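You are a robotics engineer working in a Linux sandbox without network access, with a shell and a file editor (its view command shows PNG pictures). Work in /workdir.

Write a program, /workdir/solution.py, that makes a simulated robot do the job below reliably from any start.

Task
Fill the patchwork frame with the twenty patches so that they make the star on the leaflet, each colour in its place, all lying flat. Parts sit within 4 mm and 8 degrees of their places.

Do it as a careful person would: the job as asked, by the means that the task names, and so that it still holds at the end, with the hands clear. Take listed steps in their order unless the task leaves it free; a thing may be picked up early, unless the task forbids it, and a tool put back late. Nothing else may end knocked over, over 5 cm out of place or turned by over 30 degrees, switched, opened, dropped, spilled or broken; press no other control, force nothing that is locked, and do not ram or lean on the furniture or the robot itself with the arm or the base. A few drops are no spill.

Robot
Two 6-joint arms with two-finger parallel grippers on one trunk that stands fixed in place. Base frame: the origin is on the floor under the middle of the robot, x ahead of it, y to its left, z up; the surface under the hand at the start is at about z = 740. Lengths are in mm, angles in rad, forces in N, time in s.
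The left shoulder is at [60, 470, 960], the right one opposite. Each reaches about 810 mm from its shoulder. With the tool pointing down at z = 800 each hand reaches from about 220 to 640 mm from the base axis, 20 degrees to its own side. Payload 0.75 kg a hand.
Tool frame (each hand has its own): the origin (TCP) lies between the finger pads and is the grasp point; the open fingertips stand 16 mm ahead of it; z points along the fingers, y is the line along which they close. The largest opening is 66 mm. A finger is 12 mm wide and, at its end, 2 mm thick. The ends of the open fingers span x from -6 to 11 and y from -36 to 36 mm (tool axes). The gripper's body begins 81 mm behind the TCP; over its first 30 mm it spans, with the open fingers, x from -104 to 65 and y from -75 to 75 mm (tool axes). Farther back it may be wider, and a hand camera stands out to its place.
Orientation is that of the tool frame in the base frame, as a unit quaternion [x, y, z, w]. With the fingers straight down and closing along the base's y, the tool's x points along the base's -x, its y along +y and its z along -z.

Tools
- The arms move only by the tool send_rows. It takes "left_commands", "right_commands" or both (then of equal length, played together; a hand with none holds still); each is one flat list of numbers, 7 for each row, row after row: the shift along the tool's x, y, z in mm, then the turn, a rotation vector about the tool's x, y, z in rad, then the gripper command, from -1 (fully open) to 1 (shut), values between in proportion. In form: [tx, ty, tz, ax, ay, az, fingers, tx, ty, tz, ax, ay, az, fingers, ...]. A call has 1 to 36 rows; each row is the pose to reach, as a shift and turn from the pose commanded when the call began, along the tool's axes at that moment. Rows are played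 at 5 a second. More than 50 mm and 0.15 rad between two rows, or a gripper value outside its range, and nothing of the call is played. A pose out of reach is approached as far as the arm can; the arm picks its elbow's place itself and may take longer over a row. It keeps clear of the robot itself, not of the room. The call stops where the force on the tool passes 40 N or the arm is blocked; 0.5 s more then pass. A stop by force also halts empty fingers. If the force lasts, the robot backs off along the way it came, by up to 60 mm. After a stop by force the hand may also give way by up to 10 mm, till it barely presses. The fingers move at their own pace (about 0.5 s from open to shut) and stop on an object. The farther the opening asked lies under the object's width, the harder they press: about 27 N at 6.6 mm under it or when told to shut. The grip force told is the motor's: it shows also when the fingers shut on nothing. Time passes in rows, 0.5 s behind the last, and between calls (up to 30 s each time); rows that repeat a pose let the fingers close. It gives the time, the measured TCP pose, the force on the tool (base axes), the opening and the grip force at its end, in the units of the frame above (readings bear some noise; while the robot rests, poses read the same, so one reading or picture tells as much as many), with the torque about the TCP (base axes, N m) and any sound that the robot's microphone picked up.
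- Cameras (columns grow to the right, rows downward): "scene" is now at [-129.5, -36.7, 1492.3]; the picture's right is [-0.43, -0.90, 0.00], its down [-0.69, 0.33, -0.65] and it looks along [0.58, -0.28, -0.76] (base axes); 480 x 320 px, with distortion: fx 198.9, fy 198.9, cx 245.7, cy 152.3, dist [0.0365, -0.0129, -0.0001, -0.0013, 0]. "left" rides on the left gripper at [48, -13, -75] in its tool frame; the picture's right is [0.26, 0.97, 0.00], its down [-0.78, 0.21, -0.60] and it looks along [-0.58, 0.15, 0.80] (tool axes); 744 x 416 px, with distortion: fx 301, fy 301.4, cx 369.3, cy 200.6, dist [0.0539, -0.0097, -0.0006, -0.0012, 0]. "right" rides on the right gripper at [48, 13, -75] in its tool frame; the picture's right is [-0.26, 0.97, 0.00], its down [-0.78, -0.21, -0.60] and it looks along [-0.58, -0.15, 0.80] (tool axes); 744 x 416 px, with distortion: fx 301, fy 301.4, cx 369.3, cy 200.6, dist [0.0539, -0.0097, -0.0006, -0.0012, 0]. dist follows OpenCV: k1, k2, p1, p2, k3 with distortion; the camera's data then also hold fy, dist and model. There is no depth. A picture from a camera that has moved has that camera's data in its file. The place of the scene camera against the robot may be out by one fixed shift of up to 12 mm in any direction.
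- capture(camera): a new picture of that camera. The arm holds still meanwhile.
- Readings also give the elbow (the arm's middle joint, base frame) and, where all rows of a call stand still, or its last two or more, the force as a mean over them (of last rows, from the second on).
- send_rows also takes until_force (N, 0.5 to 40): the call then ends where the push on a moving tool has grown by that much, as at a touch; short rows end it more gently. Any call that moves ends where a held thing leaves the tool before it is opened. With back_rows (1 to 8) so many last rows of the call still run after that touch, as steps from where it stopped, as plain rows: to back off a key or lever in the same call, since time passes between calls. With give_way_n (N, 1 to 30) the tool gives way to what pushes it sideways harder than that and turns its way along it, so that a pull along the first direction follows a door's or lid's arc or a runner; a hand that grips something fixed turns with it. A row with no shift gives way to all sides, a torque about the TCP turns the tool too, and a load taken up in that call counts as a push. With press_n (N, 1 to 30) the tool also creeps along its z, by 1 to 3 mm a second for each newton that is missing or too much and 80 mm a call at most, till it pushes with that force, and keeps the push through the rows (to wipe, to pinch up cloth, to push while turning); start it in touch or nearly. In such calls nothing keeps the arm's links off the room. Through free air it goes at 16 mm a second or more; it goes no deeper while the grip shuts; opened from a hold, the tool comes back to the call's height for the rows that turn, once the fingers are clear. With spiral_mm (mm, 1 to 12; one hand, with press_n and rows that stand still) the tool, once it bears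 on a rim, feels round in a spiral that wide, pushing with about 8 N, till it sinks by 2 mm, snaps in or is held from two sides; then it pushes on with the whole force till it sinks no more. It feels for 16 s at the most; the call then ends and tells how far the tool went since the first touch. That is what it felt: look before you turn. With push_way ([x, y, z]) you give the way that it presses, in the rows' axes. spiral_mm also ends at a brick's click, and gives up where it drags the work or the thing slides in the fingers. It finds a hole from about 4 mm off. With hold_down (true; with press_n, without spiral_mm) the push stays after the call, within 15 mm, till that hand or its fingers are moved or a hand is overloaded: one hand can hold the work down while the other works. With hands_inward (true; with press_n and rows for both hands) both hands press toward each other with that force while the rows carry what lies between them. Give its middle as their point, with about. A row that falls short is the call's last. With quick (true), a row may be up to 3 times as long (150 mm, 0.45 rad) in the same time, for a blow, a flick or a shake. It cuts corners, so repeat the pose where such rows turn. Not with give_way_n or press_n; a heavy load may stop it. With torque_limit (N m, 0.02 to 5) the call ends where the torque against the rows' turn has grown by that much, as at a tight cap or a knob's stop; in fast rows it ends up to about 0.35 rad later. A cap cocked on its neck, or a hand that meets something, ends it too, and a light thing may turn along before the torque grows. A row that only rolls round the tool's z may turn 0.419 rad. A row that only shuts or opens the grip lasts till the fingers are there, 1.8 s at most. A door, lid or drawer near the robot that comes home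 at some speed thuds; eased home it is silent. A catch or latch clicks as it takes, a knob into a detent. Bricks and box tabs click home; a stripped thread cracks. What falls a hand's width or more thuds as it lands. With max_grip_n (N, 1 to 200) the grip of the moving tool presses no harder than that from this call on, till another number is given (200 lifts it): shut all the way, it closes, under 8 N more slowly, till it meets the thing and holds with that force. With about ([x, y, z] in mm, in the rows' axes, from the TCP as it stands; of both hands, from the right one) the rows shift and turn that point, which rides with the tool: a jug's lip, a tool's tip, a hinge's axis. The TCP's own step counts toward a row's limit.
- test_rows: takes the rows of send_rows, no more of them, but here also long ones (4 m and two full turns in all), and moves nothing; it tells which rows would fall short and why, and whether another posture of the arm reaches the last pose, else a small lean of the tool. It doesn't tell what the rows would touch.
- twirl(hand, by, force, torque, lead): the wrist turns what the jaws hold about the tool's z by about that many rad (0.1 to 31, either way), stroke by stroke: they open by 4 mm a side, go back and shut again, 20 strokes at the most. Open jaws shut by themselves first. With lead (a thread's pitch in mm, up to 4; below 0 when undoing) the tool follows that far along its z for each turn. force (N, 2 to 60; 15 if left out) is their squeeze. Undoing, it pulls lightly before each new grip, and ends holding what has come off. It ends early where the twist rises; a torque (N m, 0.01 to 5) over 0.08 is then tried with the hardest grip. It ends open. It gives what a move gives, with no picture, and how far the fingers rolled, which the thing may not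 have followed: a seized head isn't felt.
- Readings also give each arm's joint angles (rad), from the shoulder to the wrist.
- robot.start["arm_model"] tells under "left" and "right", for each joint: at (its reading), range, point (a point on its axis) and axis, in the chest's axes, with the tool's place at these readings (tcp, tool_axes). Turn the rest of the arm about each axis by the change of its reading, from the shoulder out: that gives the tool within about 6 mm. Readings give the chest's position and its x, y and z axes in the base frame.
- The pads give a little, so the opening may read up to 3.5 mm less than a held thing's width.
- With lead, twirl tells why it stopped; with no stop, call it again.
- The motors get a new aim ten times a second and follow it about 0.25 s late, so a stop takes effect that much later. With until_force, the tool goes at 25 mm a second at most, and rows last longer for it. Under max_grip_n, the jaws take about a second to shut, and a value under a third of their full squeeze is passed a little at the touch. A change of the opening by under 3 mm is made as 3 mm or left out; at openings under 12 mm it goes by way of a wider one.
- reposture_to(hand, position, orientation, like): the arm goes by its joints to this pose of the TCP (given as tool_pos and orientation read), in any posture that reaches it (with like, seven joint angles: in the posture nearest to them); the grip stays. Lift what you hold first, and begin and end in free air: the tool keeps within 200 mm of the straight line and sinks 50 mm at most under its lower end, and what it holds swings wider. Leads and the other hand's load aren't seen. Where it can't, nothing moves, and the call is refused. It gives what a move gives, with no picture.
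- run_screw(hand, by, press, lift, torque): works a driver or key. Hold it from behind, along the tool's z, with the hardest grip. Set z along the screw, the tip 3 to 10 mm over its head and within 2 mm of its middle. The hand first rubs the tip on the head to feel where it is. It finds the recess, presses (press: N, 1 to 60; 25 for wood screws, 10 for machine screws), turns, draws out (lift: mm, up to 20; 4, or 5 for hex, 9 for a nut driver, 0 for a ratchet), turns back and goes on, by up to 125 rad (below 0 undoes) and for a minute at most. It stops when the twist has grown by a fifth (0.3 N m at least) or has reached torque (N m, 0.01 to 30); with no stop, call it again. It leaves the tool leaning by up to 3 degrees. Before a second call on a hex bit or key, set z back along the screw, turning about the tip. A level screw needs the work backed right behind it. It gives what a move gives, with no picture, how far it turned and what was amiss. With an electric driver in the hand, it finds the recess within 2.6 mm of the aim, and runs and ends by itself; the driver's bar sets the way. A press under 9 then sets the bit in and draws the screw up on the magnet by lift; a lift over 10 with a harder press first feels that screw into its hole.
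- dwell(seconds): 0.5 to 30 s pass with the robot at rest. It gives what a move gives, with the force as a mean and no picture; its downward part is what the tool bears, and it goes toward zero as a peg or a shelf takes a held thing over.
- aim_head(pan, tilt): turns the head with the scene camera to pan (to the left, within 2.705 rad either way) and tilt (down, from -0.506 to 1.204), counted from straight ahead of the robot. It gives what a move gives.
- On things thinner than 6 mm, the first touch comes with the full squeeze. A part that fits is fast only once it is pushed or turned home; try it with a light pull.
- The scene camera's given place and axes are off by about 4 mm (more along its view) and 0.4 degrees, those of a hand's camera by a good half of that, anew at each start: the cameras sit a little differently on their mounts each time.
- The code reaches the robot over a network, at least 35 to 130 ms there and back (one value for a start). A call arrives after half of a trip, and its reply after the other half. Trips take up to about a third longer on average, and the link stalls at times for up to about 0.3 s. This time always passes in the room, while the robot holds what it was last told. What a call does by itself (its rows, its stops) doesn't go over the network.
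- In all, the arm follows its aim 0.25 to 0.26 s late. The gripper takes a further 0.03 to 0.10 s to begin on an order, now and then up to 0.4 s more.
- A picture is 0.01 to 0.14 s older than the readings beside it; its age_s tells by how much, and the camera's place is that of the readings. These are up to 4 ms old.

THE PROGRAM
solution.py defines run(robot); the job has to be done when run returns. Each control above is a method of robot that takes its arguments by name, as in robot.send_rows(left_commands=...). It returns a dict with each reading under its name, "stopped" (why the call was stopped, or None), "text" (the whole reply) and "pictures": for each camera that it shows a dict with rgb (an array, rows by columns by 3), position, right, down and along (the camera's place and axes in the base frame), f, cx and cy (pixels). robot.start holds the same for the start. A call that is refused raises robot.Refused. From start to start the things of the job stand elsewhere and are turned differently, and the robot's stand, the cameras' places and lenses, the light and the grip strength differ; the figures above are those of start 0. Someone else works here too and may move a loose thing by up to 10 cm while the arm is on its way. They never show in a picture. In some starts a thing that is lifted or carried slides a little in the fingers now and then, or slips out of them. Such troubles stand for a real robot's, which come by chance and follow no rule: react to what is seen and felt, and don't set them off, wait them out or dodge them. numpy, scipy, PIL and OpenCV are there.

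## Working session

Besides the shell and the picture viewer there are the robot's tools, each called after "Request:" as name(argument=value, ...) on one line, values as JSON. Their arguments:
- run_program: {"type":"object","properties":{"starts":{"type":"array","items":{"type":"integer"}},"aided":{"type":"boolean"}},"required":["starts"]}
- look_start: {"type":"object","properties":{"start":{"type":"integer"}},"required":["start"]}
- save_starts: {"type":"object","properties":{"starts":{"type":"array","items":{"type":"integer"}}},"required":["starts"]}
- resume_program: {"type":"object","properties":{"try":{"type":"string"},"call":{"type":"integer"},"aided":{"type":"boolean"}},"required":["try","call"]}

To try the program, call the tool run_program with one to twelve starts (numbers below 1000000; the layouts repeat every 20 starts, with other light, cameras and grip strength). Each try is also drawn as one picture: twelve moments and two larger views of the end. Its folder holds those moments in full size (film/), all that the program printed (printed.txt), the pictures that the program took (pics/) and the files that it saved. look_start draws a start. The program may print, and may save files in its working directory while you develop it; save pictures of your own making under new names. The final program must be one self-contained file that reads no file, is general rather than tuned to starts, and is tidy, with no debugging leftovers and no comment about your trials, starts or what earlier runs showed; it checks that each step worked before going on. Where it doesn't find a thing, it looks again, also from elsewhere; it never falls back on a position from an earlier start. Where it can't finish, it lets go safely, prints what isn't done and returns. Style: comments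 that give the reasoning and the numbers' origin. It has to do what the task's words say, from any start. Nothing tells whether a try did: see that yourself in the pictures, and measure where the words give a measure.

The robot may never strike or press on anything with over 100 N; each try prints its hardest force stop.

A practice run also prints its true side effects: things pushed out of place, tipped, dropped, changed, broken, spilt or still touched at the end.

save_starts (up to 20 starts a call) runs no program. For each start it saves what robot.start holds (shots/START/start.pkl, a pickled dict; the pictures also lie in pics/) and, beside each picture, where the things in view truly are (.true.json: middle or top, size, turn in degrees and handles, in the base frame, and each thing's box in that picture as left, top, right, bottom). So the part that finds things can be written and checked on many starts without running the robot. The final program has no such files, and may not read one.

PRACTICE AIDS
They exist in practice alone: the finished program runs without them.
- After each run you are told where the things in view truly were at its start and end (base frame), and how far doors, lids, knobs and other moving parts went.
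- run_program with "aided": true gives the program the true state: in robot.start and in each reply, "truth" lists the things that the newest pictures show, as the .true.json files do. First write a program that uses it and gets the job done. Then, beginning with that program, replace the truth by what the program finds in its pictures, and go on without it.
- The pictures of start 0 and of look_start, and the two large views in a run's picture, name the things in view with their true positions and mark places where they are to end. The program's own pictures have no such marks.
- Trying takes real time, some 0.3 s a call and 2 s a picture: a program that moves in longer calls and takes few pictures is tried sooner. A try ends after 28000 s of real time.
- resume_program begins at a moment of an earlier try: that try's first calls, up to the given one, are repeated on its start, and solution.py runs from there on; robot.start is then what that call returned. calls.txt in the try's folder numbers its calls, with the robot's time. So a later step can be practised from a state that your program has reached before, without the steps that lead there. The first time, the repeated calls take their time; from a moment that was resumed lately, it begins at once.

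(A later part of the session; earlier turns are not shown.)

```bash
cd /workdir && cat src/f_job.py
```

```text
# ----------------------------------------------------------------------------
# The job
# ----------------------------------------------------------------------------

# The knob is 13 mm wide: this leaves 5 mm on each side, and 4 mm to the next knobs in the star.
OPENING = 23.0
# The task allows 4 mm and 8 degrees; the pictures may be out by 0.7 mm and 2 degrees.
SEATED_WITHIN = (2.9, np.radians(5.5))
# How far a thing may be from where it is expected: x, y, z (mm) and the turns about them (rad).
ROUGHLY = np.array([8, 8, 8, 0.04, 0.04, 0.15])
LYING = np.array([5, 5, 1.0, 0.01, 0.01, 0.12])
SEATED = np.array([1.5, 1.5, 0.5, 0.005, 0.005, 0.04])
GRIPPED = np.array([3, 3, 1.0, 0.015, 0.015, 0.1])
FRAME_UNSEEN = np.array([20, 20, 20, 0.08, 0.08, 0.08])
FRAME_KNOWN = np.array([2, 2, 0.7, 0.003, 0.003, 0.012])


def lies_in(patch, place):
    """Is the patch so near a place in the frame that it can be slid there?"""
    return patch.distance(place) < 7 and abs(wrap(yaw_of(patch.place) - yaw_of(place))) < 0.25


class Setback(Exception):
    """A step did not work out; the job goes on from what is seen then."""


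class FrameMoved(Setback):
    """The frame is not where it was."""


class Impossible(Exception):
    """The job cannot be finished."""


class Job:
    def __init__(self, robot):
        self.robot = robot
        self.hands = [Hand(robot, side) for side in ("right", "left")]
        self.hand = self.hands[0]
        self.cells, self.patches = star(), []
        self.frame = self.table = None
        self.held = self.in_hand = self.picked_from = None
        self.failed_yaws = {kind: [] for kind in KINDS}

    def use(self, hand):
        """Only one arm is over the table at a time."""
        if hand is not self.hand:
            self.hand.park()
        self.hand, hand.parked = hand, False

    def view_from(self, hand, stand):
        self.use(hand)
        hand.travel(stand, opening=FULL_OPENING)
        return hand.look()

    # -- Getting to know the table and the arms --------------------------------

    def overview(self):
        """The scene camera's picture and the frame in it, with both arms out of the way."""
        for hand in self.hands:
            hand.park()
        for pan in (None, -0.2, -0.7, 0.3):
            if pan is not None:
                self.robot.aim_head(pan=pan, tilt=0.9)
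            picture = Picture(self.robot.capture(camera="scene")["pictures"]["scene"])
            ahead = np.array([450.0, -100.0])     # the middle of what the two arms reach
            picture.balance(picture.table_white(ahead, 400))
            frame, score = search_frame(picture, ahead, 350)
            if score > 0.2:
                return picture, frame
        raise Impossible("the frame is not in sight")

    def take_table(self, picture, frame):
        self.table = Table(picture, frame)
        for hand in self.hands:
            hand.table = self.table

    def locate_frame(self, picture, radius):
        """Search the picture for the frame, keeping to the same side as its far one."""
        place, score = search_frame(picture, self.frame[:2, 3], radius)
        place = flat_pose(*place[:3, 3], yaw_of(self.frame) + wrap(yaw_of(place) - yaw_of(self.frame), np.pi / 2))
        fit = fit_frame(picture, place, FRAME_UNSEEN, (24, 14, 8, 4, 3))
        level_sure = np.diag(fit.covariance)[3:].max() < 0.015 ** 2
        return fit if score > 0.3 and fit.share > 0.5 and fit.hits > 80 and level_sure else None

    def detect(self, picture, kinds=KINDS, around=None, radius=240):
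        """(kind, fit) for the patches that show clearly and lie about flat."""
        found = []
        for kind in kinds:
            for place in search_patches(picture, kind, (picture.place if around is None else around)[:2, 3], radius):
                fit = fit_patch(picture, kind, place, ROUGHLY, (8, 5, 3), self.solids_near(place, beyond=15))
                if is_sure(kind, fit) and self.table.room(fit.place[:3, 3]) > -40:
                    found.append((kind, fit))
        return found

    def table_points(self, around, radius):
        """Points of the table to be looked at, one every 25 mm."""
        points = ground_grid((230, 740), (-650, 450), 25, TRAY_Z + THICK).reshape(-1, 3)
        return points[(np.linalg.norm(points[:, :2] - around[:2, 3], axis=1) < radius) & (self.table.room(points) > -20)]

    def survey(self):
        """The hands are up to 25 mm and 6 degrees from where they are read, almost wholly through
        constant offsets in the joints. Looking at the frame and the patches from many postures
        gives those offsets and the places of all the things at once."""
        scene, rough = self.overview()
        self.take_table(scene, rough)
        of_patches = []
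        for _ in range(3):
            self.frame, of_frame = rough, []
            for hand in self.hands:
                for stand in hand.calibration_views(rough, 8):
                    picture = self.view_from(hand, stand)
                    fit = self.locate_frame(picture, 130)
                    of_frame += [Sighting(hand, picture, fit)] if fit else []
                    of_patches += [Sighting(hand, picture, fit, kind) for kind, fit in self.detect(picture)]
            # The views only count if the frame has stayed where it was.
            scene, rough = self.overview()
            if len(of_frame) >= 4 and np.abs(difference(self.frame, rough) * [1, 1, 1, 0, 0, 100]).max() < 8:
                break
        else:
            raise Impossible("the hand cameras don't get a steady view of the frame")
        points = self.table_points(rough, 600)
        points = points[self.table.tray_depth(points) > -60] if len(self.table.trays) == 2 else points
        for hand in self.hands:
            for stand in hand.covering_views(points[(points[:, 1] - rough[1, 3]) * hand.shoulder[1] > 0], 300, 9):
                picture = self.view_from(hand, stand)
                of_patches += [Sighting(hand, picture, fit, kind) for kind, fit in self.detect(picture)]
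        calibrate(self.hands, [of_frame], [FLOOR_Z])
        for _ in range(2):
            groups = group_sightings(of_patches)
            frame, *places = calibrate(self.hands, [of_frame] + groups, [FLOOR_Z] + [TRAY_Z] * len(groups))
        self.frame = levelled(frame, FLOOR_Z)
        for hand in self.hands:
            hand.calibrated = True
        # The scene camera may be out by a fixed shift, which the frame gives away.
        scene.place[:2, 3] += (self.frame - rough)[:2, 3]
        self.take_table(scene, self.frame)
        for group, place in sorted(zip(groups, places), key=lambda entry: -len(entry[0])):
            kind = group[0].kind
            if sum(patch.kind is kind for patch in self.patches) < sum(cell.kind is kind for cell in self.cells):
                self.note(kind, place)
            else:
                self.table.keep_off(place)

    # -- Keeping track of things -----------------------------------------------

    def frame_distance(self, place):
        """How far a place is from the frame's middle, along the frame's sides."""
        return np.abs((inverse(self.frame) @ place)[:2, 3]).max()

    def in_frame(self):
        return [patch for patch in self.patches if self.frame_distance(patch.place) < INNER and patch is not self.held]

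    def resting(self, place):
        """The pose of a patch that lies flat there."""
        return levelled(place, self.frame[2, 3] if self.frame_distance(place) < INNER else self.table.level(place[:3, 3]))

    def solids_near(self, place, beyond):
        near = [patch for patch in self.patches if beyond < patch.distance(place) < 75]
        return solids_of(near) + (rim_solids(self.frame) if self.frame_distance(place) < 130 else [])

    def note(self, kind, place):
        """Enter a patch that was seen, in place of any that was thought to lie there."""
        self.patches = [patch for patch in self.patches if patch.distance(place) > 15]
        self.patches.append(Patch(kind, self.resting(place)))
        self.table.make_room(place)

    def refit(self, picture, patch, sigma):
        prior = patch.place if patch is self.held else self.resting(patch.place)
        solids = [entry for entry in self.solids_near(prior, beyond=-1) if entry[1] is not patch.place]
        fit = track_patch(picture, patch.kind, prior, sigma, solids)
        sure = is_sure(patch.kind, fit, patch is self.held)
        if sure:
            patch.place = fit.place
        return sure

    def confirm(self, picture, patch):
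        """Measure a patch that lies under the hand; forget it if it isn't there."""
        if self.refit(picture, patch, LYING):
            return
        last = patch.place
        for _, fit in self.detect(picture, [patch.kind], last, 20):
            patch.place = fit.place
            if deviation(patch.kind, fit.place, last)[1] < 0.2 and self.refit(picture, patch, LYING):
                return
        self.lose(patch)
        raise Setback(f"a {patch.kind.name} patch is not where it was")

    def lose(self, patch):
        self.patches.remove(patch)
        self.hunt(patch.kind, patch.place, (50, 140))

    def hunt(self, kind, around, radii):
        """Look for a patch that is missing, in widening circles, till one turns up."""
        known = sum(patch.kind is kind for patch in self.patches)
        for radius in radii:
            points = self.table_points(around, radius)
            for hand in sorted(self.hands, key=lambda hand: np.linalg.norm(hand.shoulder - around[:3, 3])):
                for stand in hand.covering_views(points, 230 + radius / 3, 2 + radius // 40):
                    picture = self.view_from(hand, stand)
                    for _, fit in self.detect(picture, [kind]):
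                        if all(patch.distance(fit.place) > 15 or patch.kind is not kind for patch in self.patches):
                            self.note(kind, fit.place)
                    if sum(patch.kind is kind for patch in self.patches) > known:
                        return True
        return False

    def watch_frame(self, picture, around=None):
        """Follow the frame, and the patches in it near a place."""
        inside = self.in_frame()
        solids = solids_of(inside + ([self.held] if self.held else []))
        fit = fit_frame(picture, levelled(self.frame, FLOOR_Z), FRAME_KNOWN, (8, 5, 3), solids)
        if fit.share < 0.4:
            raise FrameMoved()
        for patch in inside:
            patch.place = fit.place @ inverse(self.frame) @ patch.place
        self.frame = fit.place
        for patch in inside:
            if around is not None and patch.distance(around) < 62:
                self.refit(picture, patch, SEATED)

    def find_frame_again(self):
        before, inside, rough = self.frame, self.in_frame(), self.overview()[1]
        self.frame = flat_pose(*rough[:3, 3], yaw_of(before) + wrap(yaw_of(rough) - yaw_of(before), np.pi / 2))
        for hand in self.hands:
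            for stand in hand.calibration_views(self.frame, 3):
                fit = self.locate_frame(self.view_from(hand, stand), 60)
                if fit:
                    self.frame = levelled(fit.place, FLOOR_Z)
                    for patch in inside:
                        patch.place = self.frame @ inverse(before) @ patch.place
                    return
        raise Impossible("the frame has moved out of the hand cameras' sight")

    # -- Deciding what to do next ------------------------------------------------

    def way_in(self, cell, patches):
        """Where to lower a patch beside those that lie in the frame, and how much play it has there."""
        to_frame = inverse(self.frame)
        others = [patch.kind.corners(to_frame @ patch.place) for patch in patches
                  if patch.distance(self.frame @ cell.place) < 75]
        return widest_way_in(cell.kind.corners(cell.packed), others)

    def seated(self):
        """The patch in each filled cell. One that crowds an empty cell is to be laid again."""
        seated = {}
        for cell, patch in itertools.product(self.cells, self.patches):
            if patch.kind is cell.kind and np.less(deviation(cell.kind, patch.place, self.frame @ cell.place), SEATED_WITHIN).all():
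                seated[cell] = patch
        for cell in set(self.cells) - set(seated):
            if self.way_in(cell, seated.values())[1] < 0.8:
                beside = [other for other in seated if np.linalg.norm((other.place - cell.place)[:2, 3]) < 46]
                del seated[max(beside, key=lambda other: np.dot(
                    deviation(other.kind, seated[other].place, self.frame @ other.packed), (1, 25)))]
        return seated

    def best_move(self, patch, cells):
        """The cheapest way to one of the cells, straight or by a put-down for a new grip."""
        others = [other for other in self.patches if other is not patch]
        ends = [(self.frame @ cell.packed @ pose(rz(turn)), cell) for cell in cells
                if cell.kind is patch.kind and (self.way_in(cell, others)[1] > 0 or patch.distance(self.frame @ cell.place) < 6)
                for turn in np.arange(0, 6.2, patch.kind.period)]
        ends = [end for end in ends if lies_in(patch, end[0])] or ends
        finish, moves, failed = np.zeros((1, len(self.hands), *GRIPS.shape[:2])), [], self.failed_yaws[patch.kind]
        if ends:
            places, cells = zip(*ends)
            finish = grip_costs(self.hands, places)
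            moves.append(cheapest_move(self.hands, patch, places, cells, finish, failed))
        if not moves or moves[0].cost > REGRIP_COST + 1:
            spots, free = free_spots(self.table, self.frame, others, patch.kind)
            if free.any():
                through = spot_costs(self.hands, spots, free, finish.min(axis=0))
                # Of spots that are equally good, a near one is better.
                through += np.linalg.norm((spots[free] - patch.place)[:, :2, 3], axis=1)[:, None, None, None] / 1000
                moves.append(cheapest_move(self.hands, patch, spots[free], [None] * free.sum(), through, failed))
        return min(moves, key=lambda move: move.cost)

    def next_move(self):
        """What lies astray in the frame comes first, then the leaflet's steps in their order."""
        seated = self.seated()
        empty = [cell for cell in self.cells if cell not in seated]
        if not empty:
            return None
        loose = [patch for patch in self.patches if patch not in seated.values()]
        due = [patch for patch in loose if self.frame_distance(patch.place) < OUTER + 10]
        if not due:
            step = next(step for step in STEPS if any(cell.kind in step for cell in empty))
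            kinds = [kind for kind in step if any(cell.kind is kind for cell in empty)]
            due = [patch for patch in loose if patch.kind in kinds]
            if not due:
                if not self.hunt(kinds[0], self.frame, (200, 650)):
                    raise Impossible(f"a {kinds[0].name} patch is nowhere to be seen")
                return self.next_move()
        move = min((self.best_move(patch, empty) for patch in due), key=lambda move: move.cost)
        if not np.isfinite(move.cost):
            raise Impossible(f"a {move.patch.kind.name} patch or its cell is out of reach")
        return move

    # -- Handling ---------------------------------------------------------------

    def take(self, patch, grip):
        """Grip the knob. The arm may arrive 6 mm off, so it first lines up just above the knob."""
        hand = self.hand
        hand.travel(levelled(patch.place, CARRY_Z) @ grip, opening=OPENING)
        self.confirm(hand.look(), patch)
        place = levelled(patch.place, patch.place[2, 3])
        above = raised(place @ grip, TALL - FACE + 3)
        hand.travel(above, stride=12)
        hand.settle(above, GRIP_POINT, across=1.8, height=3.0)
        hand.settle(place @ grip, GRIP_POINT, across=1.2, height=1.0)
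        hand.fingers(0)
        if not self.has_knob():
            raise Setback("the fingers missed the knob")
        # Shutting draws the knob to the middle between the fingers.
        self.held, self.in_hand, self.picked_from = patch, inverse(hand.tool) @ place, place
        self.in_hand[1, 3] = 0

    def rise(self, height):
        """Straight up, till a patch in the fingers would be at this height."""
        tool = self.hand.tool
        self.hand.travel(raised(tool, height - (tool @ self.in_hand)[2, 3]), stride=12)

    def has_knob(self):
        """The 13 mm knob reads as about 11 between the soft pads."""
        return self.hand.opening == 0 and 8 < self.hand.width < 15

    def watch_held(self, picture):
        """Measure how the patch sits in the fingers. Its tilt shows too faintly to be taken over."""
        tool = self.hand.tool
        self.held.place = expected = tool @ self.in_hand
        if not self.has_knob() or not self.refit(picture, self.held, GRIPPED):
            raise Setback("the patch has slipped in the fingers")
        change = difference(expected, self.held.place) * [1, 1, 1, 0, 0, 1]
        self.in_hand = moved_by(self.in_hand, change)

    def tool_for(self, place):
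        return place @ inverse(self.in_hand)

    def held_miss(self, place):
        """Where the held patch is against a place, by the readings."""
        return (self.hand.tool @ self.in_hand - place)[:3, 3]

    def in_cell(self, place, shift=(0, 0), height=0.0):
        """A pose in the frame's coordinates, shifted and raised, in the base frame."""
        return levelled(self.frame, self.frame[2, 3]) @ pose(position=(*shift, height)) @ place

    def watch_cell(self, goal):
        """The frame, the neighbours and the held patch, all in one picture."""
        picture = self.hand.look()
        self.held.place = self.hand.tool @ self.in_hand
        self.watch_frame(picture, self.in_cell(goal))
        self.watch_held(picture)

    def insert(self, cell, turn):
        """Lower the patch where it has most play: the arm comes to rest up to 1 mm off, and the
        gaps of the finished star are no wider than that."""
        hand, goal = self.hand, cell.packed @ pose(rz(turn))
        others = [patch for patch in self.patches if patch is not self.held]
        hand.travel(self.tool_for(self.in_cell(goal, self.way_in(cell, others)[0], CARRY_Z - FLOOR_Z)))
        for _ in range(4):
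            hand.travel(self.tool_for(self.in_cell(goal, self.way_in(cell, others)[0], TALL + 1)), stride=10)
            self.watch_cell(goal)
            shift, play = self.way_in(cell, others)
            if play < 0:
                raise Setback("a cell has become too narrow")
            hand.settle(self.tool_for(self.in_cell(goal, shift, FACE + 6)), self.in_hand[:3, 3],
                        across=np.clip(play / 3, 0.6, 1.2), height=3.0)
            # On the rim it would stand 7 mm high, on a neighbour 12.
            if self.lower_to(self.in_cell(goal, shift, 2.5), within=3.3):
                return
        raise Setback("a patch doesn't go into its cell")

    def lower_to(self, place, within):
        """Does the held patch get down to a place? Friction may cut a go short."""
        for _ in range(3):
            self.hand.nudge(self.tool_for(place), self.in_hand[:3, 3])
            if self.held_miss(place)[2] < within:
                return True
        return False

    def put_down(self, place):
        hand = self.hand
        hand.travel(self.tool_for(levelled(place, CARRY_Z)))
        hand.travel(self.tool_for(raised(place, 2)), stride=12)
        if not self.lower_to(place, within=3):
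            self.table.keep_off(place)
            raise Setback("something is in the way of a patch")
        self.let_go()

    def let_go(self):
        """Open, rise, and see where the patch has come to lie."""
        hand, patch = self.hand, self.held
        patch.place = self.resting(hand.tool @ self.in_hand)
        hand.fingers(OPENING)
        self.held = None
        self.rise(CARRY_Z)
        picture = hand.look()
        if self.frame_distance(patch.place) < INNER:
            self.watch_frame(picture, patch.place)
        self.confirm(picture, patch)

    def carry_out(self, move):
        hand, patch, cell = move.hand, move.patch, move.cell
        self.use(hand)
        self.failed_yaws[patch.kind].append(yaw_and_lean(move.grip[:3, :3])[0])
        self.take(patch, move.grip)
        if not cell:
            self.rise(CARRY_Z)
            self.watch_held(hand.look())
            self.put_down(move.place)
        else:
            turn = yaw_of(inverse(self.frame @ cell.packed) @ move.place)
            last = len(self.in_frame()) == len(self.cells) - 1
            goal = (cell.place if last else cell.packed) @ pose(rz(turn))
            if lies_in(patch, move.place):
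                self.rise(self.frame[2, 3] + 2)
                self.watch_cell(goal)
            else:
                self.rise(CARRY_Z)
                self.watch_held(hand.look())
                self.insert(cell, turn)
            # It slides to its place just clear of the floor.
            hand.settle(self.tool_for(self.in_cell(goal, height=1.0)), self.in_hand[:3, 3], across=0.7, height=1.5)
            self.let_go()
        self.failed_yaws[patch.kind].clear()

    def spot_for_held(self):
        """The nearest free spot that the hand reaches with the grip it has."""
        hand, patch = self.hand, self.held
        spots, free = free_spots(self.table, self.frame, [other for other in self.patches if other is not patch], patch.kind)
        tools = self.tool_for(spots[free])
        position, axes = tools[:, :3, 3], tools[:, :3, :3]
        spots = spots[free][hand.within_reach(position, axes, slack=2) & (hand.room(position, axes) > 15)]
        return min(spots, key=lambda spot: patch.distance(spot) + 30 * abs(wrap(yaw_of(spot) - yaw_of(patch.place))),
                   default=self.picked_from)

    def recover(self):
        """After a setback: rise, and put down what is still held or look for what has been lost."""
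        hand, patch = self.hand, self.held
        hand.fingers(hand.opening)
        if patch:
            patch.place = hand.tool @ self.in_hand
        if not self.has_knob():
            self.held = None
            hand.fingers(max(OPENING, hand.opening))
        hand.travel(raised(hand.tool, max(0, CARRY_Z + 25 - hand.tool[2, 3])), stride=15)
        if self.held:
            self.put_down(self.spot_for_held())
        elif patch:
            self.lose(patch)

    def inspect(self):
        """Measure all the patches in the frame afresh. True if the star is complete."""
        unseen = self.in_frame()
        for hand in self.hands + self.hands:
            if unseen:
                for stand in hand.covering_views(np.array([patch.place[:3, 3] for patch in unseen]), 230, 4):
                    picture = self.view_from(hand, stand)
                    self.watch_frame(picture)
                    unseen = [patch for patch in unseen if np.linalg.norm((patch.place - picture.place)[:3, 3]) > 240
                              or not self.refit(picture, patch, 2 * SEATED)]
        for patch in unseen:
            self.lose(patch)
        return not unseen and len(self.seated()) == len(self.cells)

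    # -- Bringing the frame within reach ------------------------------------------

    def reaches_cells(self, frame):
        """Is there a grip for every cell? A square may be laid at any quarter turn, which only renames its grips."""
        costs = grip_costs(self.hands, [frame @ cell.packed for cell in self.cells])
        return np.isfinite(costs).any(axis=(1, 2, 3)).all()

    def pull_frame(self):
        """Where the frame stands beyond the arms' reach, draw it nearer by its rim, no farther than need be."""
        shifts = sorted(ground_grid((-120, 1), (-60, 61), 10, 0).reshape(-1, 3), key=np.linalg.norm)
        outline = ground_grid((-OUTER, OUTER + 1), (-OUTER, OUTER + 1), OUTER / 4, 0).reshape(-1, 3)
        loose = [patch for patch in self.patches if patch not in self.in_frame()]
        for shift in shifts:
            goal = pose(position=shift) @ self.frame
            swept = np.vstack([carry(self.frame, outline) + share * shift for share in (0.5, 1)])
            clear = self.table.tray_depth(swept).max() < -3 and all(
                np.abs(carry(inverse(goal), patch.place[:3, 3])[:2]).max() > OUTER + 25 for patch in loose)
            # The soft arm lets the frame lag by up to 10 mm.
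            if clear and self.reaches_cells(pose(position=(10, 0, 0)) @ goal):
                break
        else:
            raise Impossible("the frame is out of reach and has no room to come nearer")
        # The fingers close across the rim, with their tips 2 mm over the floor.
        rims = [self.frame @ pose(rz(turn)) @ flat_pose((INNER + OUTER) / 2, 0, 0.8 - FACE, 0)
                for turn in np.arange(4) * np.pi / 2]
        rims = [rim for rim in rims if all(patch.distance(rim) > 55 for patch in self.patches)]
        costs = grip_costs(self.hands, rims) + grip_costs(self.hands, pose(position=shift) @ rims) if rims else np.inf
        costs = np.where(np.abs(np.cos(YAWS)) < 0.01, costs, np.inf)
        if not np.isfinite(costs).any():
            raise Impossible("the frame is out of reach and its rim cannot be gripped")
        rim, hand, lean, yaw = np.unravel_index(costs.argmin(), costs.shape)
        grip, hand = inverse(self.frame) @ rims[rim] @ GRIPS[lean, yaw], self.hands[hand]
        self.use(hand)
        hand.travel(raised(self.frame @ grip, 45), opening=2 * OPENING)
        self.watch_frame(hand.look())
        target = levelled(self.frame, self.frame[2, 3]) @ grip
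        hand.travel(raised(target, 1), stride=12)
        hand.settle(target, GRIP_POINT, across=1.5, height=1.0)
        hand.fingers(0)
        hand.travel(pose(position=shift) @ hand.tool, stride=6)
        hand.fingers(2 * OPENING)
        hand.travel(raised(hand.tool, 45), stride=12)
        self.find_frame_again()

    # -- The whole job --------------------------------------------------------------

    def do(self):
        self.survey()
        trouble = None
        # Twenty patches, a new grip for half of them, and as many tries again to spare.
        for _ in range(70):
            try:
                if trouble:
                    self.recover()
                    if isinstance(trouble, FrameMoved):
                        self.find_frame_again()
                    trouble = None
                if not self.reaches_cells(self.frame):
                    self.pull_frame()
                elif move := self.next_move():
                    self.carry_out(move)
                elif self.inspect():
                    return
            except (Setback, Stopped) as setback:
                trouble = trouble if isinstance(trouble, FrameMoved) else setback
        raise Impossible("too many tries have failed")

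    def stand_down(self):
        """Leave nothing in the fingers and the arms clear of the table."""
        for _ in range(3):
            try:
                if self.held or self.hand.tool[2, 3] < CARRY_Z:
                    self.recover()
                for hand in self.hands:
                    hand.park()
                return
            except (Setback, Stopped):
                pass

    def missing(self):
        seated = self.seated() if self.patches else {}
        names = [cell.kind.name for cell in self.cells if cell not in seated]
        return ", ".join(f"{names.count(kind.name)} {kind.name}" for kind in KINDS if kind.name in names)


def run(robot):
    job = Job(robot)
    try:
        job.do()
        print("The star is complete.")
    except (Impossible, Stopped) as reason:
        print(f"Not done: {reason}. Patches not in place: {job.missing() or 'unknown'}.")
    job.stand_down()
```

```bash
cd /workdir && cat src/d_hand.py src/e_plan.py src/dev.py
```

```text
# ----------------------------------------------------------------------------
# An arm with its camera
# ----------------------------------------------------------------------------

# Corners of the gripper's bracket, camera housing and finger rail (mm, tool frame).
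HAND_OUTLINE = np.array([(x, side * y, z) for side in (-1, 1) for x, y, z in (
    (-104, 25, -92), (-110, 25, -112), (65, 35, -65), (65, 35, -110), (20, 75, -65), (-20, 75, -65),
    (8, 5, 16), (0, 45, -200))], float)


class Hand(Arm):
    def __init__(self, robot, side):
        super().__init__(robot, side)
        self.white = self.table = None
        self.calibrated = self.parked = False
        self.lens = Picture(robot.start["pictures"][side])
        self.lens.hide_fingers(self.mount, FULL_OPENING, 8)

    def look(self):
        picture = Picture(self.robot.capture(camera=self.side)["pictures"][self.side])
        # The picture's own camera place is the reading at the moment it was taken.
        self.q = self.match(self.q, picture.place @ inverse(self.given_mount), 1e-3)
        picture.place = self.tool @ self.mount
        picture.hide_fingers(self.mount, self.width, 3 if self.calibrated else 14)
        if self.white is None:
            self.white = picture.table_white(self.tool[:2, 3], 300)
        picture.balance(self.white)
        return picture

    def park(self):
        """Folded up in front of its own shoulder, out of the other arm's way."""
        if not self.parked:
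            self.travel(raised(self.tool, max(0, 850 - self.tool[2, 3])),
                        pose(tool_axes(0, 0), [self.shoulder[0] + 250, 1.1 * self.shoulder[1], 950]))
        self.parked = True

    def room(self, position, axes):
        """How far the whole hand stays in front of the leaflet."""
        return self.table.room(position[..., None, :] + HAND_OUTLINE @ np.swapaxes(axes, -1, -2)).min(axis=-1)

    def too_far(self, position, axes):
        too_far = super().too_far(position, axes)
        if self.table:
            room = self.room(position, axes)
            too_far |= room < min(room[0], room[-1], 15) - 1
        return too_far

    def viewpoints(self, heights):
        """A spread of safe tool poses above the table to choose views from."""
        stands = np.array(list(itertools.product(
            np.arange(250, 660, 45), np.arange(-640, 420, 45), heights,
            np.radians(np.arange(-150, 151, 30)), (-0.3, 0, 0.3))))
        position, axes = stands[:, :3], tool_axes(stands[:, 3], stands[:, 4])
        free = self.within_reach(position, axes, slack=2) & (self.room(position, axes) > 30)
        poses = np.tile(np.eye(4), (free.sum(), 1, 1))
        poses[:, :3, :3], poses[:, :3, 3] = axes[free], position[free]
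        return poses[::len(poses) // 2500 + 1]

    def sees(self, poses, points, farthest, border=0):
        """For each tool pose and point: would the point show, at least `border` pixels
        from the fingers and the picture's edge, and no more than 50 degrees aslant?"""
        cameras = poses @ self.mount
        rays = (points[None] - cameras[:, None, :3, 3]).astype(np.float32)
        seen = rays @ cameras[:, :3, :3].astype(np.float32)
        pixels = seen[..., :2] / np.maximum(seen[..., 2:], 1) * self.lens.focal + self.lens.centre
        room = cv2.distanceTransform(np.pad(self.lens.clear, 1).astype(np.uint8), cv2.DIST_L2, 3)[1:-1, 1:-1]
        distance = np.linalg.norm(rays, axis=-1)
        return (sample(room, pixels) > border) & (distance < farthest) & (-rays[..., 2] > 0.64 * distance)

    def in_order(self, poses):
        """Nearest first, by the joints' travel."""
        left = dict(enumerate(self.solve(poses[:, :3, 3], poses[:, :3, :3])[0]))
        q, order = self.q, []
        while left:
            order.append(min(left, key=lambda i: np.abs((left[i] - q) * [3, 3, 3, 1, 1, 1]).max()))
            q = left.pop(order[-1])
        return poses[order]

    def calibration_views(self, frame, count):
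        """Poses that show the frame well and differ as much as possible in every joint."""
        poses = self.viewpoints((800, 840, 880))
        marks = carry(frame, ground_grid((-90, 91), (-90, 91), 22.5, 0).reshape(-1, 3))
        shown = self.sees(poses, marks, 330).mean(axis=1)
        poses = poses[shown >= min(0.6, np.sort(shown)[-8 * count])]
        q = self.solve(poses[:, :3, 3], poses[:, :3, :3])[0] * [2, 2, 2, 2, 1.5, 0.7]
        picks = [np.linalg.norm(q - q.mean(axis=0), axis=1).argmin()]
        while len(picks) < count:
            picks.append(np.linalg.norm(q[:, None] - q[picks], axis=-1).min(axis=1).argmax())
        return self.in_order(poses[picks])

    def covering_views(self, points, farthest, most):
        """Few poses that between them show as many of the points as can be seen."""
        poses = self.viewpoints((830, 860, 900))
        shown = self.sees(poses, points, farthest, border=45)
        unseen, picks = shown.any(axis=0), []
        while unseen.any() and len(picks) < most:
            picks.append((shown & unseen).sum(axis=1).argmax())
            unseen &= ~shown[picks[-1]]
        return self.in_order(poses[picks])


class Sighting:
    """A thing's pose in a camera's frame, with the motor angles at that moment."""

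    # What constant joint offsets leave unexplained: 0.3 mm and 1.5 mrad.
    UNEXPLAINED = np.diag(np.array([0.3] * 3 + [1.5e-3] * 3) ** 2)

    def __init__(self, hand, picture, fit, kind=None):
        self.hand, self.q, self.kind = hand, hand.q.copy(), kind
        self.seen = inverse(picture.place) @ fit.place
        self.whiten = np.linalg.inv(np.linalg.cholesky(fit.covariance + self.UNEXPLAINED))
        self.doubt = np.trace(fit.covariance[:3, :3]) / fit.share ** 4

    def turn(self, angle):
        self.seen = self.seen @ pose(rz(angle))
        self.whiten = self.whiten @ np.kron(np.eye(2), rz(angle))

    def place(self):
        return self.hand.forward(self.q + self.hand.offset) @ self.hand.mount @ self.seen


def calibrate(hands, groups, heights):
    """Find each arm's joint offsets and its camera's mounting, together with the places of the
    things that were sighted. Each group holds the sightings of one thing, which lies flat at
    about the height given. Returns the places."""
    sightings = [sighting for group in groups for sighting in group]
    thing = np.repeat(np.arange(len(groups)), [len(group) for group in groups])
    owner = np.array([hands.index(sighting.hand) for sighting in sightings])
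    q, seen, whiten = (np.array([getattr(sighting, name) for sighting in sightings])
                       for name in ("q", "seen", "whiten"))
    guess = np.array([(*group[0].place()[:2, 3], z, yaw_of(group[0].place())) for group, z in zip(groups, heights)])
    # The task's figures: tool off by 2 to 6 degrees, cameras by about 2.5 mm and 0.25 degrees.
    sigma = np.r_[np.tile([0.03] * 3 + [0.05] * 3 + [2.5] * 3 + [0.005] * 3, len(hands)),
                  np.tile([50, 50, 0.4, 0.3], len(groups))]
    split = 12 * len(hands)

    def unpack(x):
        x = x * sigma
        for hand, own in zip(hands, x[:split].reshape(-1, 12)):
            hand.offset, hand.mount = own[:6], moved_by(hand.given_mount, own[6:])
        return guess + x[split:].reshape(-1, 4)

    def misses(x):
        places, found = unpack(x)[thing], np.empty_like(seen)
        for i, hand in enumerate(hands):
            found[owner == i] = hand.forward(q[owner == i] + hand.offset) @ hand.mount @ seen[owner == i]
        back = np.swapaxes(found[:, :3, :3], 1, 2)
        return apply(whiten, np.c_[apply(back, places[:, :3] - found[:, :3, 3]), log_rot(back @ rz(places[:, 3]))])

    x = np.zeros(len(sigma))
    x[:split] = np.concatenate([[*hand.offset, *difference(hand.given_mount, hand.mount)] for hand in hands]) / sigma[:split]
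    # The robust loss lets a wrong sighting, or a patch that lies lower than a tray, stand apart.
    for loss in ("soft_l1", "cauchy"):
        x = least_squares(lambda x: np.r_[misses(x).ravel(), x], x, loss=loss, f_scale=2, ftol=1e-4, max_nfev=30).x
    return [flat_pose(*place) for place in unpack(x)]


def group_sightings(sightings):
    """Sightings of the same patch, the surest first. No two knobs stand closer than 28 mm."""
    groups = []
    for sighting in sorted(sightings, key=lambda sighting: sighting.doubt):
        place = sighting.place()
        near = [group for group in groups if np.linalg.norm((group[0].place() - place)[:2, 3]) < 25]
        if not near:
            groups.append([sighting])
        for group in near:
            turn = yaw_of(group[0].place()) - yaw_of(place)
            if group[0].kind is sighting.kind and abs(wrap(turn, sighting.kind.period)) < 0.25:
                # A square looks the same at every quarter turn; name the same one in all sightings.
                sighting.turn(turn - wrap(turn, sighting.kind.period))
                group.append(sighting)
                break
    return groups
# ----------------------------------------------------------------------------
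# The star, and how to get a patch to its cell
# ----------------------------------------------------------------------------

# The leaflet's steps, in their order.
STEPS = ((GREEN,), (CREAM,), (PINK, BLUE), (YELLOW, RED))


class Cell:
    """A patch's place in the frame. It is laid a little outward of it, at `packed`: that
    gathers the frame's play in the middle and leaves the last squares 2 mm all round."""

    def __init__(self, kind, place, packed):
        self.kind, self.place, self.packed = kind, place, packed


def star():
    """The leaflet's star is the same at every quarter turn, but for yellow and red taking turns
    in the middle. A right triangle's inscribed circle has a radius of 0.293 of a short side."""
    small, large = 0.293 * CELL, 0.293 * CELL * np.sqrt(2)
    cells = []
    for quarter in range(4):
        turn = pose(rz(quarter * np.pi / 2))
        for kind, x, y, yaw, (dx, dy) in (
                (GREEN, 1.5 * CELL, 1.5 * CELL, 0, (0.7, 0.7)),
                (CREAM, 2 * CELL - large, 0, 0, (0.7, 0)),
                (BLUE, CELL + small, CELL - small, -np.pi / 2, (1.3, 0.5)),
                (PINK, CELL + small, small - CELL, 0, (1.3, -0.5)),
                ((YELLOW, RED)[quarter % 2], CELL / 2, CELL / 2, 0, (0.7, 0.7))):
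            cells.append(Cell(kind, turn @ flat_pose(x, y, 0, yaw), turn @ flat_pose(x + dx, y + dy, 0, yaw)))
    return cells


def deviation(kind, place, wanted):
    """Distance (mm) and turn (rad) between two poses of a patch."""
    return np.linalg.norm((place - wanted)[:2, 3]), abs(wrap(yaw_of(place) - yaw_of(wanted), kind.period))


def widest_way_in(corners, others):
    """The shift of a patch's outline, in the frame's coordinates, that keeps it farthest from the
    rim and from other outlines, and that distance. More than 3.5 mm isn't sought."""
    shifts = ground_grid((-10, 10.1), (-10, 10.1), 0.25, 0).reshape(-1, 3)[:, :2]
    gap = INNER - np.abs(corners + shifts[:, None]).max(axis=(1, 2))
    for other in others:
        # Two convex outlines are as far apart as along the best of their sides' normals.
        sides = np.vstack([np.roll(outline, 1, axis=0) - outline for outline in (corners, other)])
        normals = np.vstack([sides, -sides])[:, ::-1] * [1, -1]
        normals /= np.linalg.norm(normals, axis=1, keepdims=True)
        apart = (other @ normals.T).min(axis=0) - (corners @ normals.T).max(axis=0)
        gap = np.minimum(gap, (apart - shifts @ normals.T).max(axis=1))
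    best = (np.minimum(gap, 3.5) - 0.05 * np.linalg.norm(shifts, axis=1)).argmax()
    return shifts[best], gap[best]


# The pads hold the knob here (tool frame): 4 mm behind the fingertips, in the middle of their width.
GRIP_POINT = np.array([2.5, 0, 12.0])
# A patch is carried with its underside here, 16 mm over the knobs in the frame.
CARRY_Z = 785.0
# Leaning the tool adds up to 120 mm of reach; at 35 degrees its bracket is 13 mm over the knobs.
LEANS = np.radians([-15, -8, 0, 8, 15, 20, 25, 30, 35])
YAWS = np.radians(np.arange(0, 360, 7.5))
# What an extra put-down costs, against 1 for a lean of 26 degrees or a joint near its limit.
REGRIP_COST = 3.0


def grip_pose(yaw, lean):
    """The tool in a patch's frame, with the fingertips' lower corner 1.2 mm over its face."""
    axes = tool_axes(yaw, lean)
    height = FACE + 1.2 + 4.3 * np.cos(lean) + 5 * abs(np.sin(lean))
    return pose(axes, np.array([0, 0, height]) - axes @ GRIP_POINT)


GRIPS = np.array([[grip_pose(yaw, lean) for yaw in YAWS] for lean in LEANS])


def grip_costs(hands, places):
    """How awkward each grip is on a patch at each place, by place, hand, lean and yaw;
    infinite where the hand can't get there or lift it from there."""
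    tools = np.asarray(places)[:, None, None] @ GRIPS
    position, axes = tools[..., :3, 3], tools[..., :3, :3]
    costs = []
    for hand in hands:
        q, bend = hand.solve(position, axes)
        room = hand.room(position, axes)
        to_limit = np.minimum(q - hand.limits[:, 0], hand.limits[:, 1] - q).min(axis=-1)
        cost = ((LEANS[:, None] / 0.45) ** 2 + ramp(bend, 0.8, 0.4) + ramp(to_limit, 0.25, 0.05)
                + ramp(q[..., 4], 0.8, 0.4) + ramp(np.abs(q[..., 3]), 0.5, 1.4) + ramp(room, 40, 10))
        possible = (room > 10) & hand.within_reach(position, axes) & hand.within_reach(position + [0, 0, 45], axes)
        costs.append(np.where(possible, cost, np.inf).astype(np.float32))
    return np.stack(costs, axis=1)


def free_spots(table, frame, patches, kind):
    """Where a patch can be put down for a new grip: poses by spot and turn, and which of
    them lie flat on a tray or the bare table, 10 mm from everything else."""
    depth = table.tray_depth(table.grid)
    free = ((depth > 8) | ((depth < -4) & table.bare)) & ~table.taken & (table.room(table.grid) > 0)
    free &= np.abs(carry(inverse(frame), table.grid)[..., :2]).max(axis=-1) > OUTER
    free = free.astype(np.uint8)
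    for patch in patches:
        fill_hull(free, table.cell_of(patch.kind.corners(patch.place)), 0)
    distance = cv2.distanceTransform(free, cv2.DIST_L2, 3) * table.STEP
    middles = ground_grid((230, 600), (-520, 320), 20, 0).reshape(-1, 3)
    middles = middles[sample(distance, table.cell_of(middles)) > 26]
    places = np.array([[flat_pose(x, y, z, yaw) for yaw in YAWS]
                       for (x, y, _), z in zip(middles, map(table.level, middles))]).reshape(-1, len(YAWS), 4, 4)
    corners = kind.corners(places)
    outline = np.concatenate([corners, (corners + np.roll(corners, 1, axis=2)) / 2], axis=2)
    return places, sample(distance, table.cell_of(outline)).min(axis=-1) > 10 + table.STEP


class Move:
    """One hand takes a patch with one grip and carries it to a place: in a cell, or else on a free spot."""

    def __init__(self, cost, hand, patch, grip, place, cell):
        self.cost, self.hand, self.patch, self.grip, self.place, self.cell = cost, hand, patch, grip, place, cell


def cheapest_move(hands, patch, places, cells, finish, failed_yaws):
    """`finish` is what it costs to let go at each place with each grip, and all that follows.
    Grips like those that have just failed cost more."""
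    total = finish + grip_costs(hands, [patch.place])
    total += sum(ramp(np.abs(wrap(YAWS - yaw)), 0.8, 0.3) for yaw in failed_yaws)
    at, hand, lean, yaw = np.unravel_index(total.argmin(), total.shape)
    return Move(total.min(), hands[hand], patch, GRIPS[lean, yaw], places[at], cells[at])


def spot_costs(hands, spots, free, finish):
    """What it costs to put a patch down on each spot with each grip and to get it from there to
    where `finish` says, through a second spot if need be."""
    # Turning the patch on its spot only shifts the grips round.
    turned = (np.arange(len(YAWS))[:, None] + np.arange(len(YAWS))) % len(YAWS)
    costs = np.moveaxis(grip_costs(hands, spots[:, 0])[..., turned], 3, 1)[free] + REGRIP_COST / 2
    for _ in range(2):
        through = costs + (costs + finish).min(axis=(1, 2, 3), keepdims=True)
        finish = np.minimum(finish, through.min(axis=0))
    return through


import pickle, time, builtins, traceback
_f=open('dev.txt','w',buffering=1)
np.set_printoptions(precision=1,suppress=True,linewidth=220)
class Spy:
    """development only: records every call"""
    def __init__(s,robot): s._r=robot; s.start=robot.start; s.Refused=robot.Refused; s.log=[('start',{},robot.start)]; s.t=0; s.pics=0; s.truth=None
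    def __getattr__(s,n):
        f=getattr(s._r,n)
        def g(**kw):
            r=f(**kw); k=dict(r); s.t=r.get('time',s.t)
            if r.get('truth'): s.truth=r['truth']
            if k.get('pictures'):
                s.pics+=1; k['pictures']={c:{**p,'rgb':s.pics} for c,p in k['pictures'].items()}
            s.log.append((n,kw,k))
            if r.get('stopped'): say('STOPPED',r['stopped'])
            return r
        return g
SPY=[None]; EV=[]
def say(*a): builtins.print('%4d %5.0f'%(len(SPY[0].log)-1,SPY[0].t),*a,file=_f)
def xyzw(m): return np.r_[m[:3,3],np.degrees(yaw_of(m))]
def snap(job): return dict(frame=job.frame,patches=[(p.kind.name,p.place.copy()) for p in job.patches],held=job.patches.index(job.held) if job.held in job.patches else None,in_hand=job.in_hand,cal={h.side:(h.offset,h.mount,h.white) for h in job.hands},table=job.table.__dict__ if job.table and not EV else None)
def hook(cls,name,before=None,after=None):
    f=getattr(cls,name)
    def g(s,*a,**k):
        st=before(s,*a,**k) if before else None
        try: r=f(s,*a,**k)
        except (Setback,Stopped,Impossible) as e:
            if not getattr(e,'told',0): e.told=1; say('!!',name,repr(e))
            raise
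        if after: after(s,r,st,*a,**k)
        return r
    setattr(cls,name,g)
_fp=track_patch; _ff=fit_frame; LAST={}
def track_patch(picture,kind,prior,sigma,solids):
    f=_fp(picture,kind,prior,sigma,solids); LAST['p']=(f,prior); return f
def fit_frame(picture,prior,sigma,reaches,solids=()):
    f=_ff(picture,prior,sigma,reaches,solids); LAST['f']=(f,prior); return f
def fs(k):
    f,prior=LAST[k]; return '%.2f/%d d%s'%(f.share,f.hits,difference(prior,f.place)*[1,1,1,57.3,57.3,57.3])
def _survey(j,r,st):
    say('survey',xyzw(j.frame),[sum(p.kind is k for p in j.patches) for k in KINDS],*[h.offset*1e3 for h in j.hands]); EV.append((len(SPY[0].log)-1,snap(j)))
def _move(j,m):
    y,l=yaw_and_lean(m.grip[:3,:3]); say('== MOVE',m.hand.side,m.patch.kind.name,xyzw(m.patch.place),'->','cell %d'%j.cells.index(m.cell) if m.cell else 'spot',xyzw(m.place),'grip %.0f lean %.0f cost %.1f'%(np.degrees(y),np.degrees(l),m.cost))
def _refit(j,r,st,pic,patch,sigma):
    if (not r and LAST['p'][0].hits>=20) or not (sigma is SEATED): say('   refit',patch.kind.name,'held' if patch is j.held else 'nb' if sigma is SEATED else '',r,fs('p'))
def _letgo(j,r,patch):
    c=min((c for c in j.cells if c.kind is patch.kind),key=lambda c:patch.distance(j.frame@c.place))
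    if patch.distance(j.frame@c.place)<20:
        d=inverse(j.frame)@patch.place; say('   LAID off packed',(d-c.packed)[:3,3],'%.1f deg'%np.degrees(wrap(yaw_of(d)-yaw_of(c.place),patch.kind.period)))
hook(Job,'survey',after=_survey); hook(Job,'carry_out',before=_move); hook(Job,'refit',after=_refit)
hook(Job,'let_go',before=lambda j:j.held,after=_letgo)
hook(Job,'watch_frame',after=lambda j,r,st,*a:say('   frame',fs('f')))
hook(Job,'take',after=lambda j,r,st,*a:say('   picked width',j.hand.width,j.in_hand[:3,3]))
hook(Job,'recover',before=lambda j:say('RECOVER width',j.hand.width)); hook(Job,'hunt',before=lambda j,k,a,r:say('HUNT',k.name,a[:2,3],r),after=lambda j,r,st,*a:say('hunt',r))
hook(Job,'inspect',before=lambda j:say('INSPECT'),after=lambda j,r,st:say('inspect',r,*['%.1f/%.0f'%(d[0],np.degrees(d[1])) for d in [min(deviation(c.kind,p.place,j.frame@c.place) for p in j.patches if p.kind is c.kind) for c in j.cells]]))
hook(Job,'find_frame_again',before=lambda j:say('FRAME AGAIN',fs('f')),after=lambda j,r,st:say('frame at',xyzw(j.frame)))
hook(Job,'pull_frame',before=lambda j:say('PULL',xyzw(j.frame)))
for _n in ('put_down','confirm','watch_held','insert','next_move'): hook(Job,_n)
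JOB=[None]
hook(Job,'do',before=lambda j:JOB.__setitem__(0,j))
hook(Hand,'look',after=lambda h,r,st:EV.append((len(SPY[0].log)-1,snap(JOB[0]))) if EV else None)
def _nudge(h,r,st,target,point,**k):
    say('      nudge',st,'->',(carry(h.tool,point)-carry(target,point)),'%.1f'%np.degrees(log_rot(h.tool[:3,:3]@target[:3,:3].T)[2]),*k.values())
hook(Arm,'nudge',before=lambda h,target,point,**k:carry(h.tool,point)-carry(target,point),after=_nudge)
DR=[]
hook(Arm,'drive',before=lambda h,path,opening=None:(h.q.copy(),h.band.copy(),h.commanded.copy()),after=lambda h,r,st,path,opening=None:DR.append((len(SPY[0].log)-1,h.side,*st,np.array(path),h.q.copy())))
_run=run
def run(robot):
    SPY[0]=robot=Spy(robot); t0=time.time(); c0=time.process_time()
    try: _run(robot)
    except Exception: say(traceback.format_exc()); raise
    finally:
        say('END pics %d real %.0f cpu %.0f'%(robot.pics,time.time()-t0,time.process_time()-c0)); pickle.dump((robot.log,EV),open('log2.pkl','wb')); pickle.dump(DR,open('drives.pkl','wb'))
```

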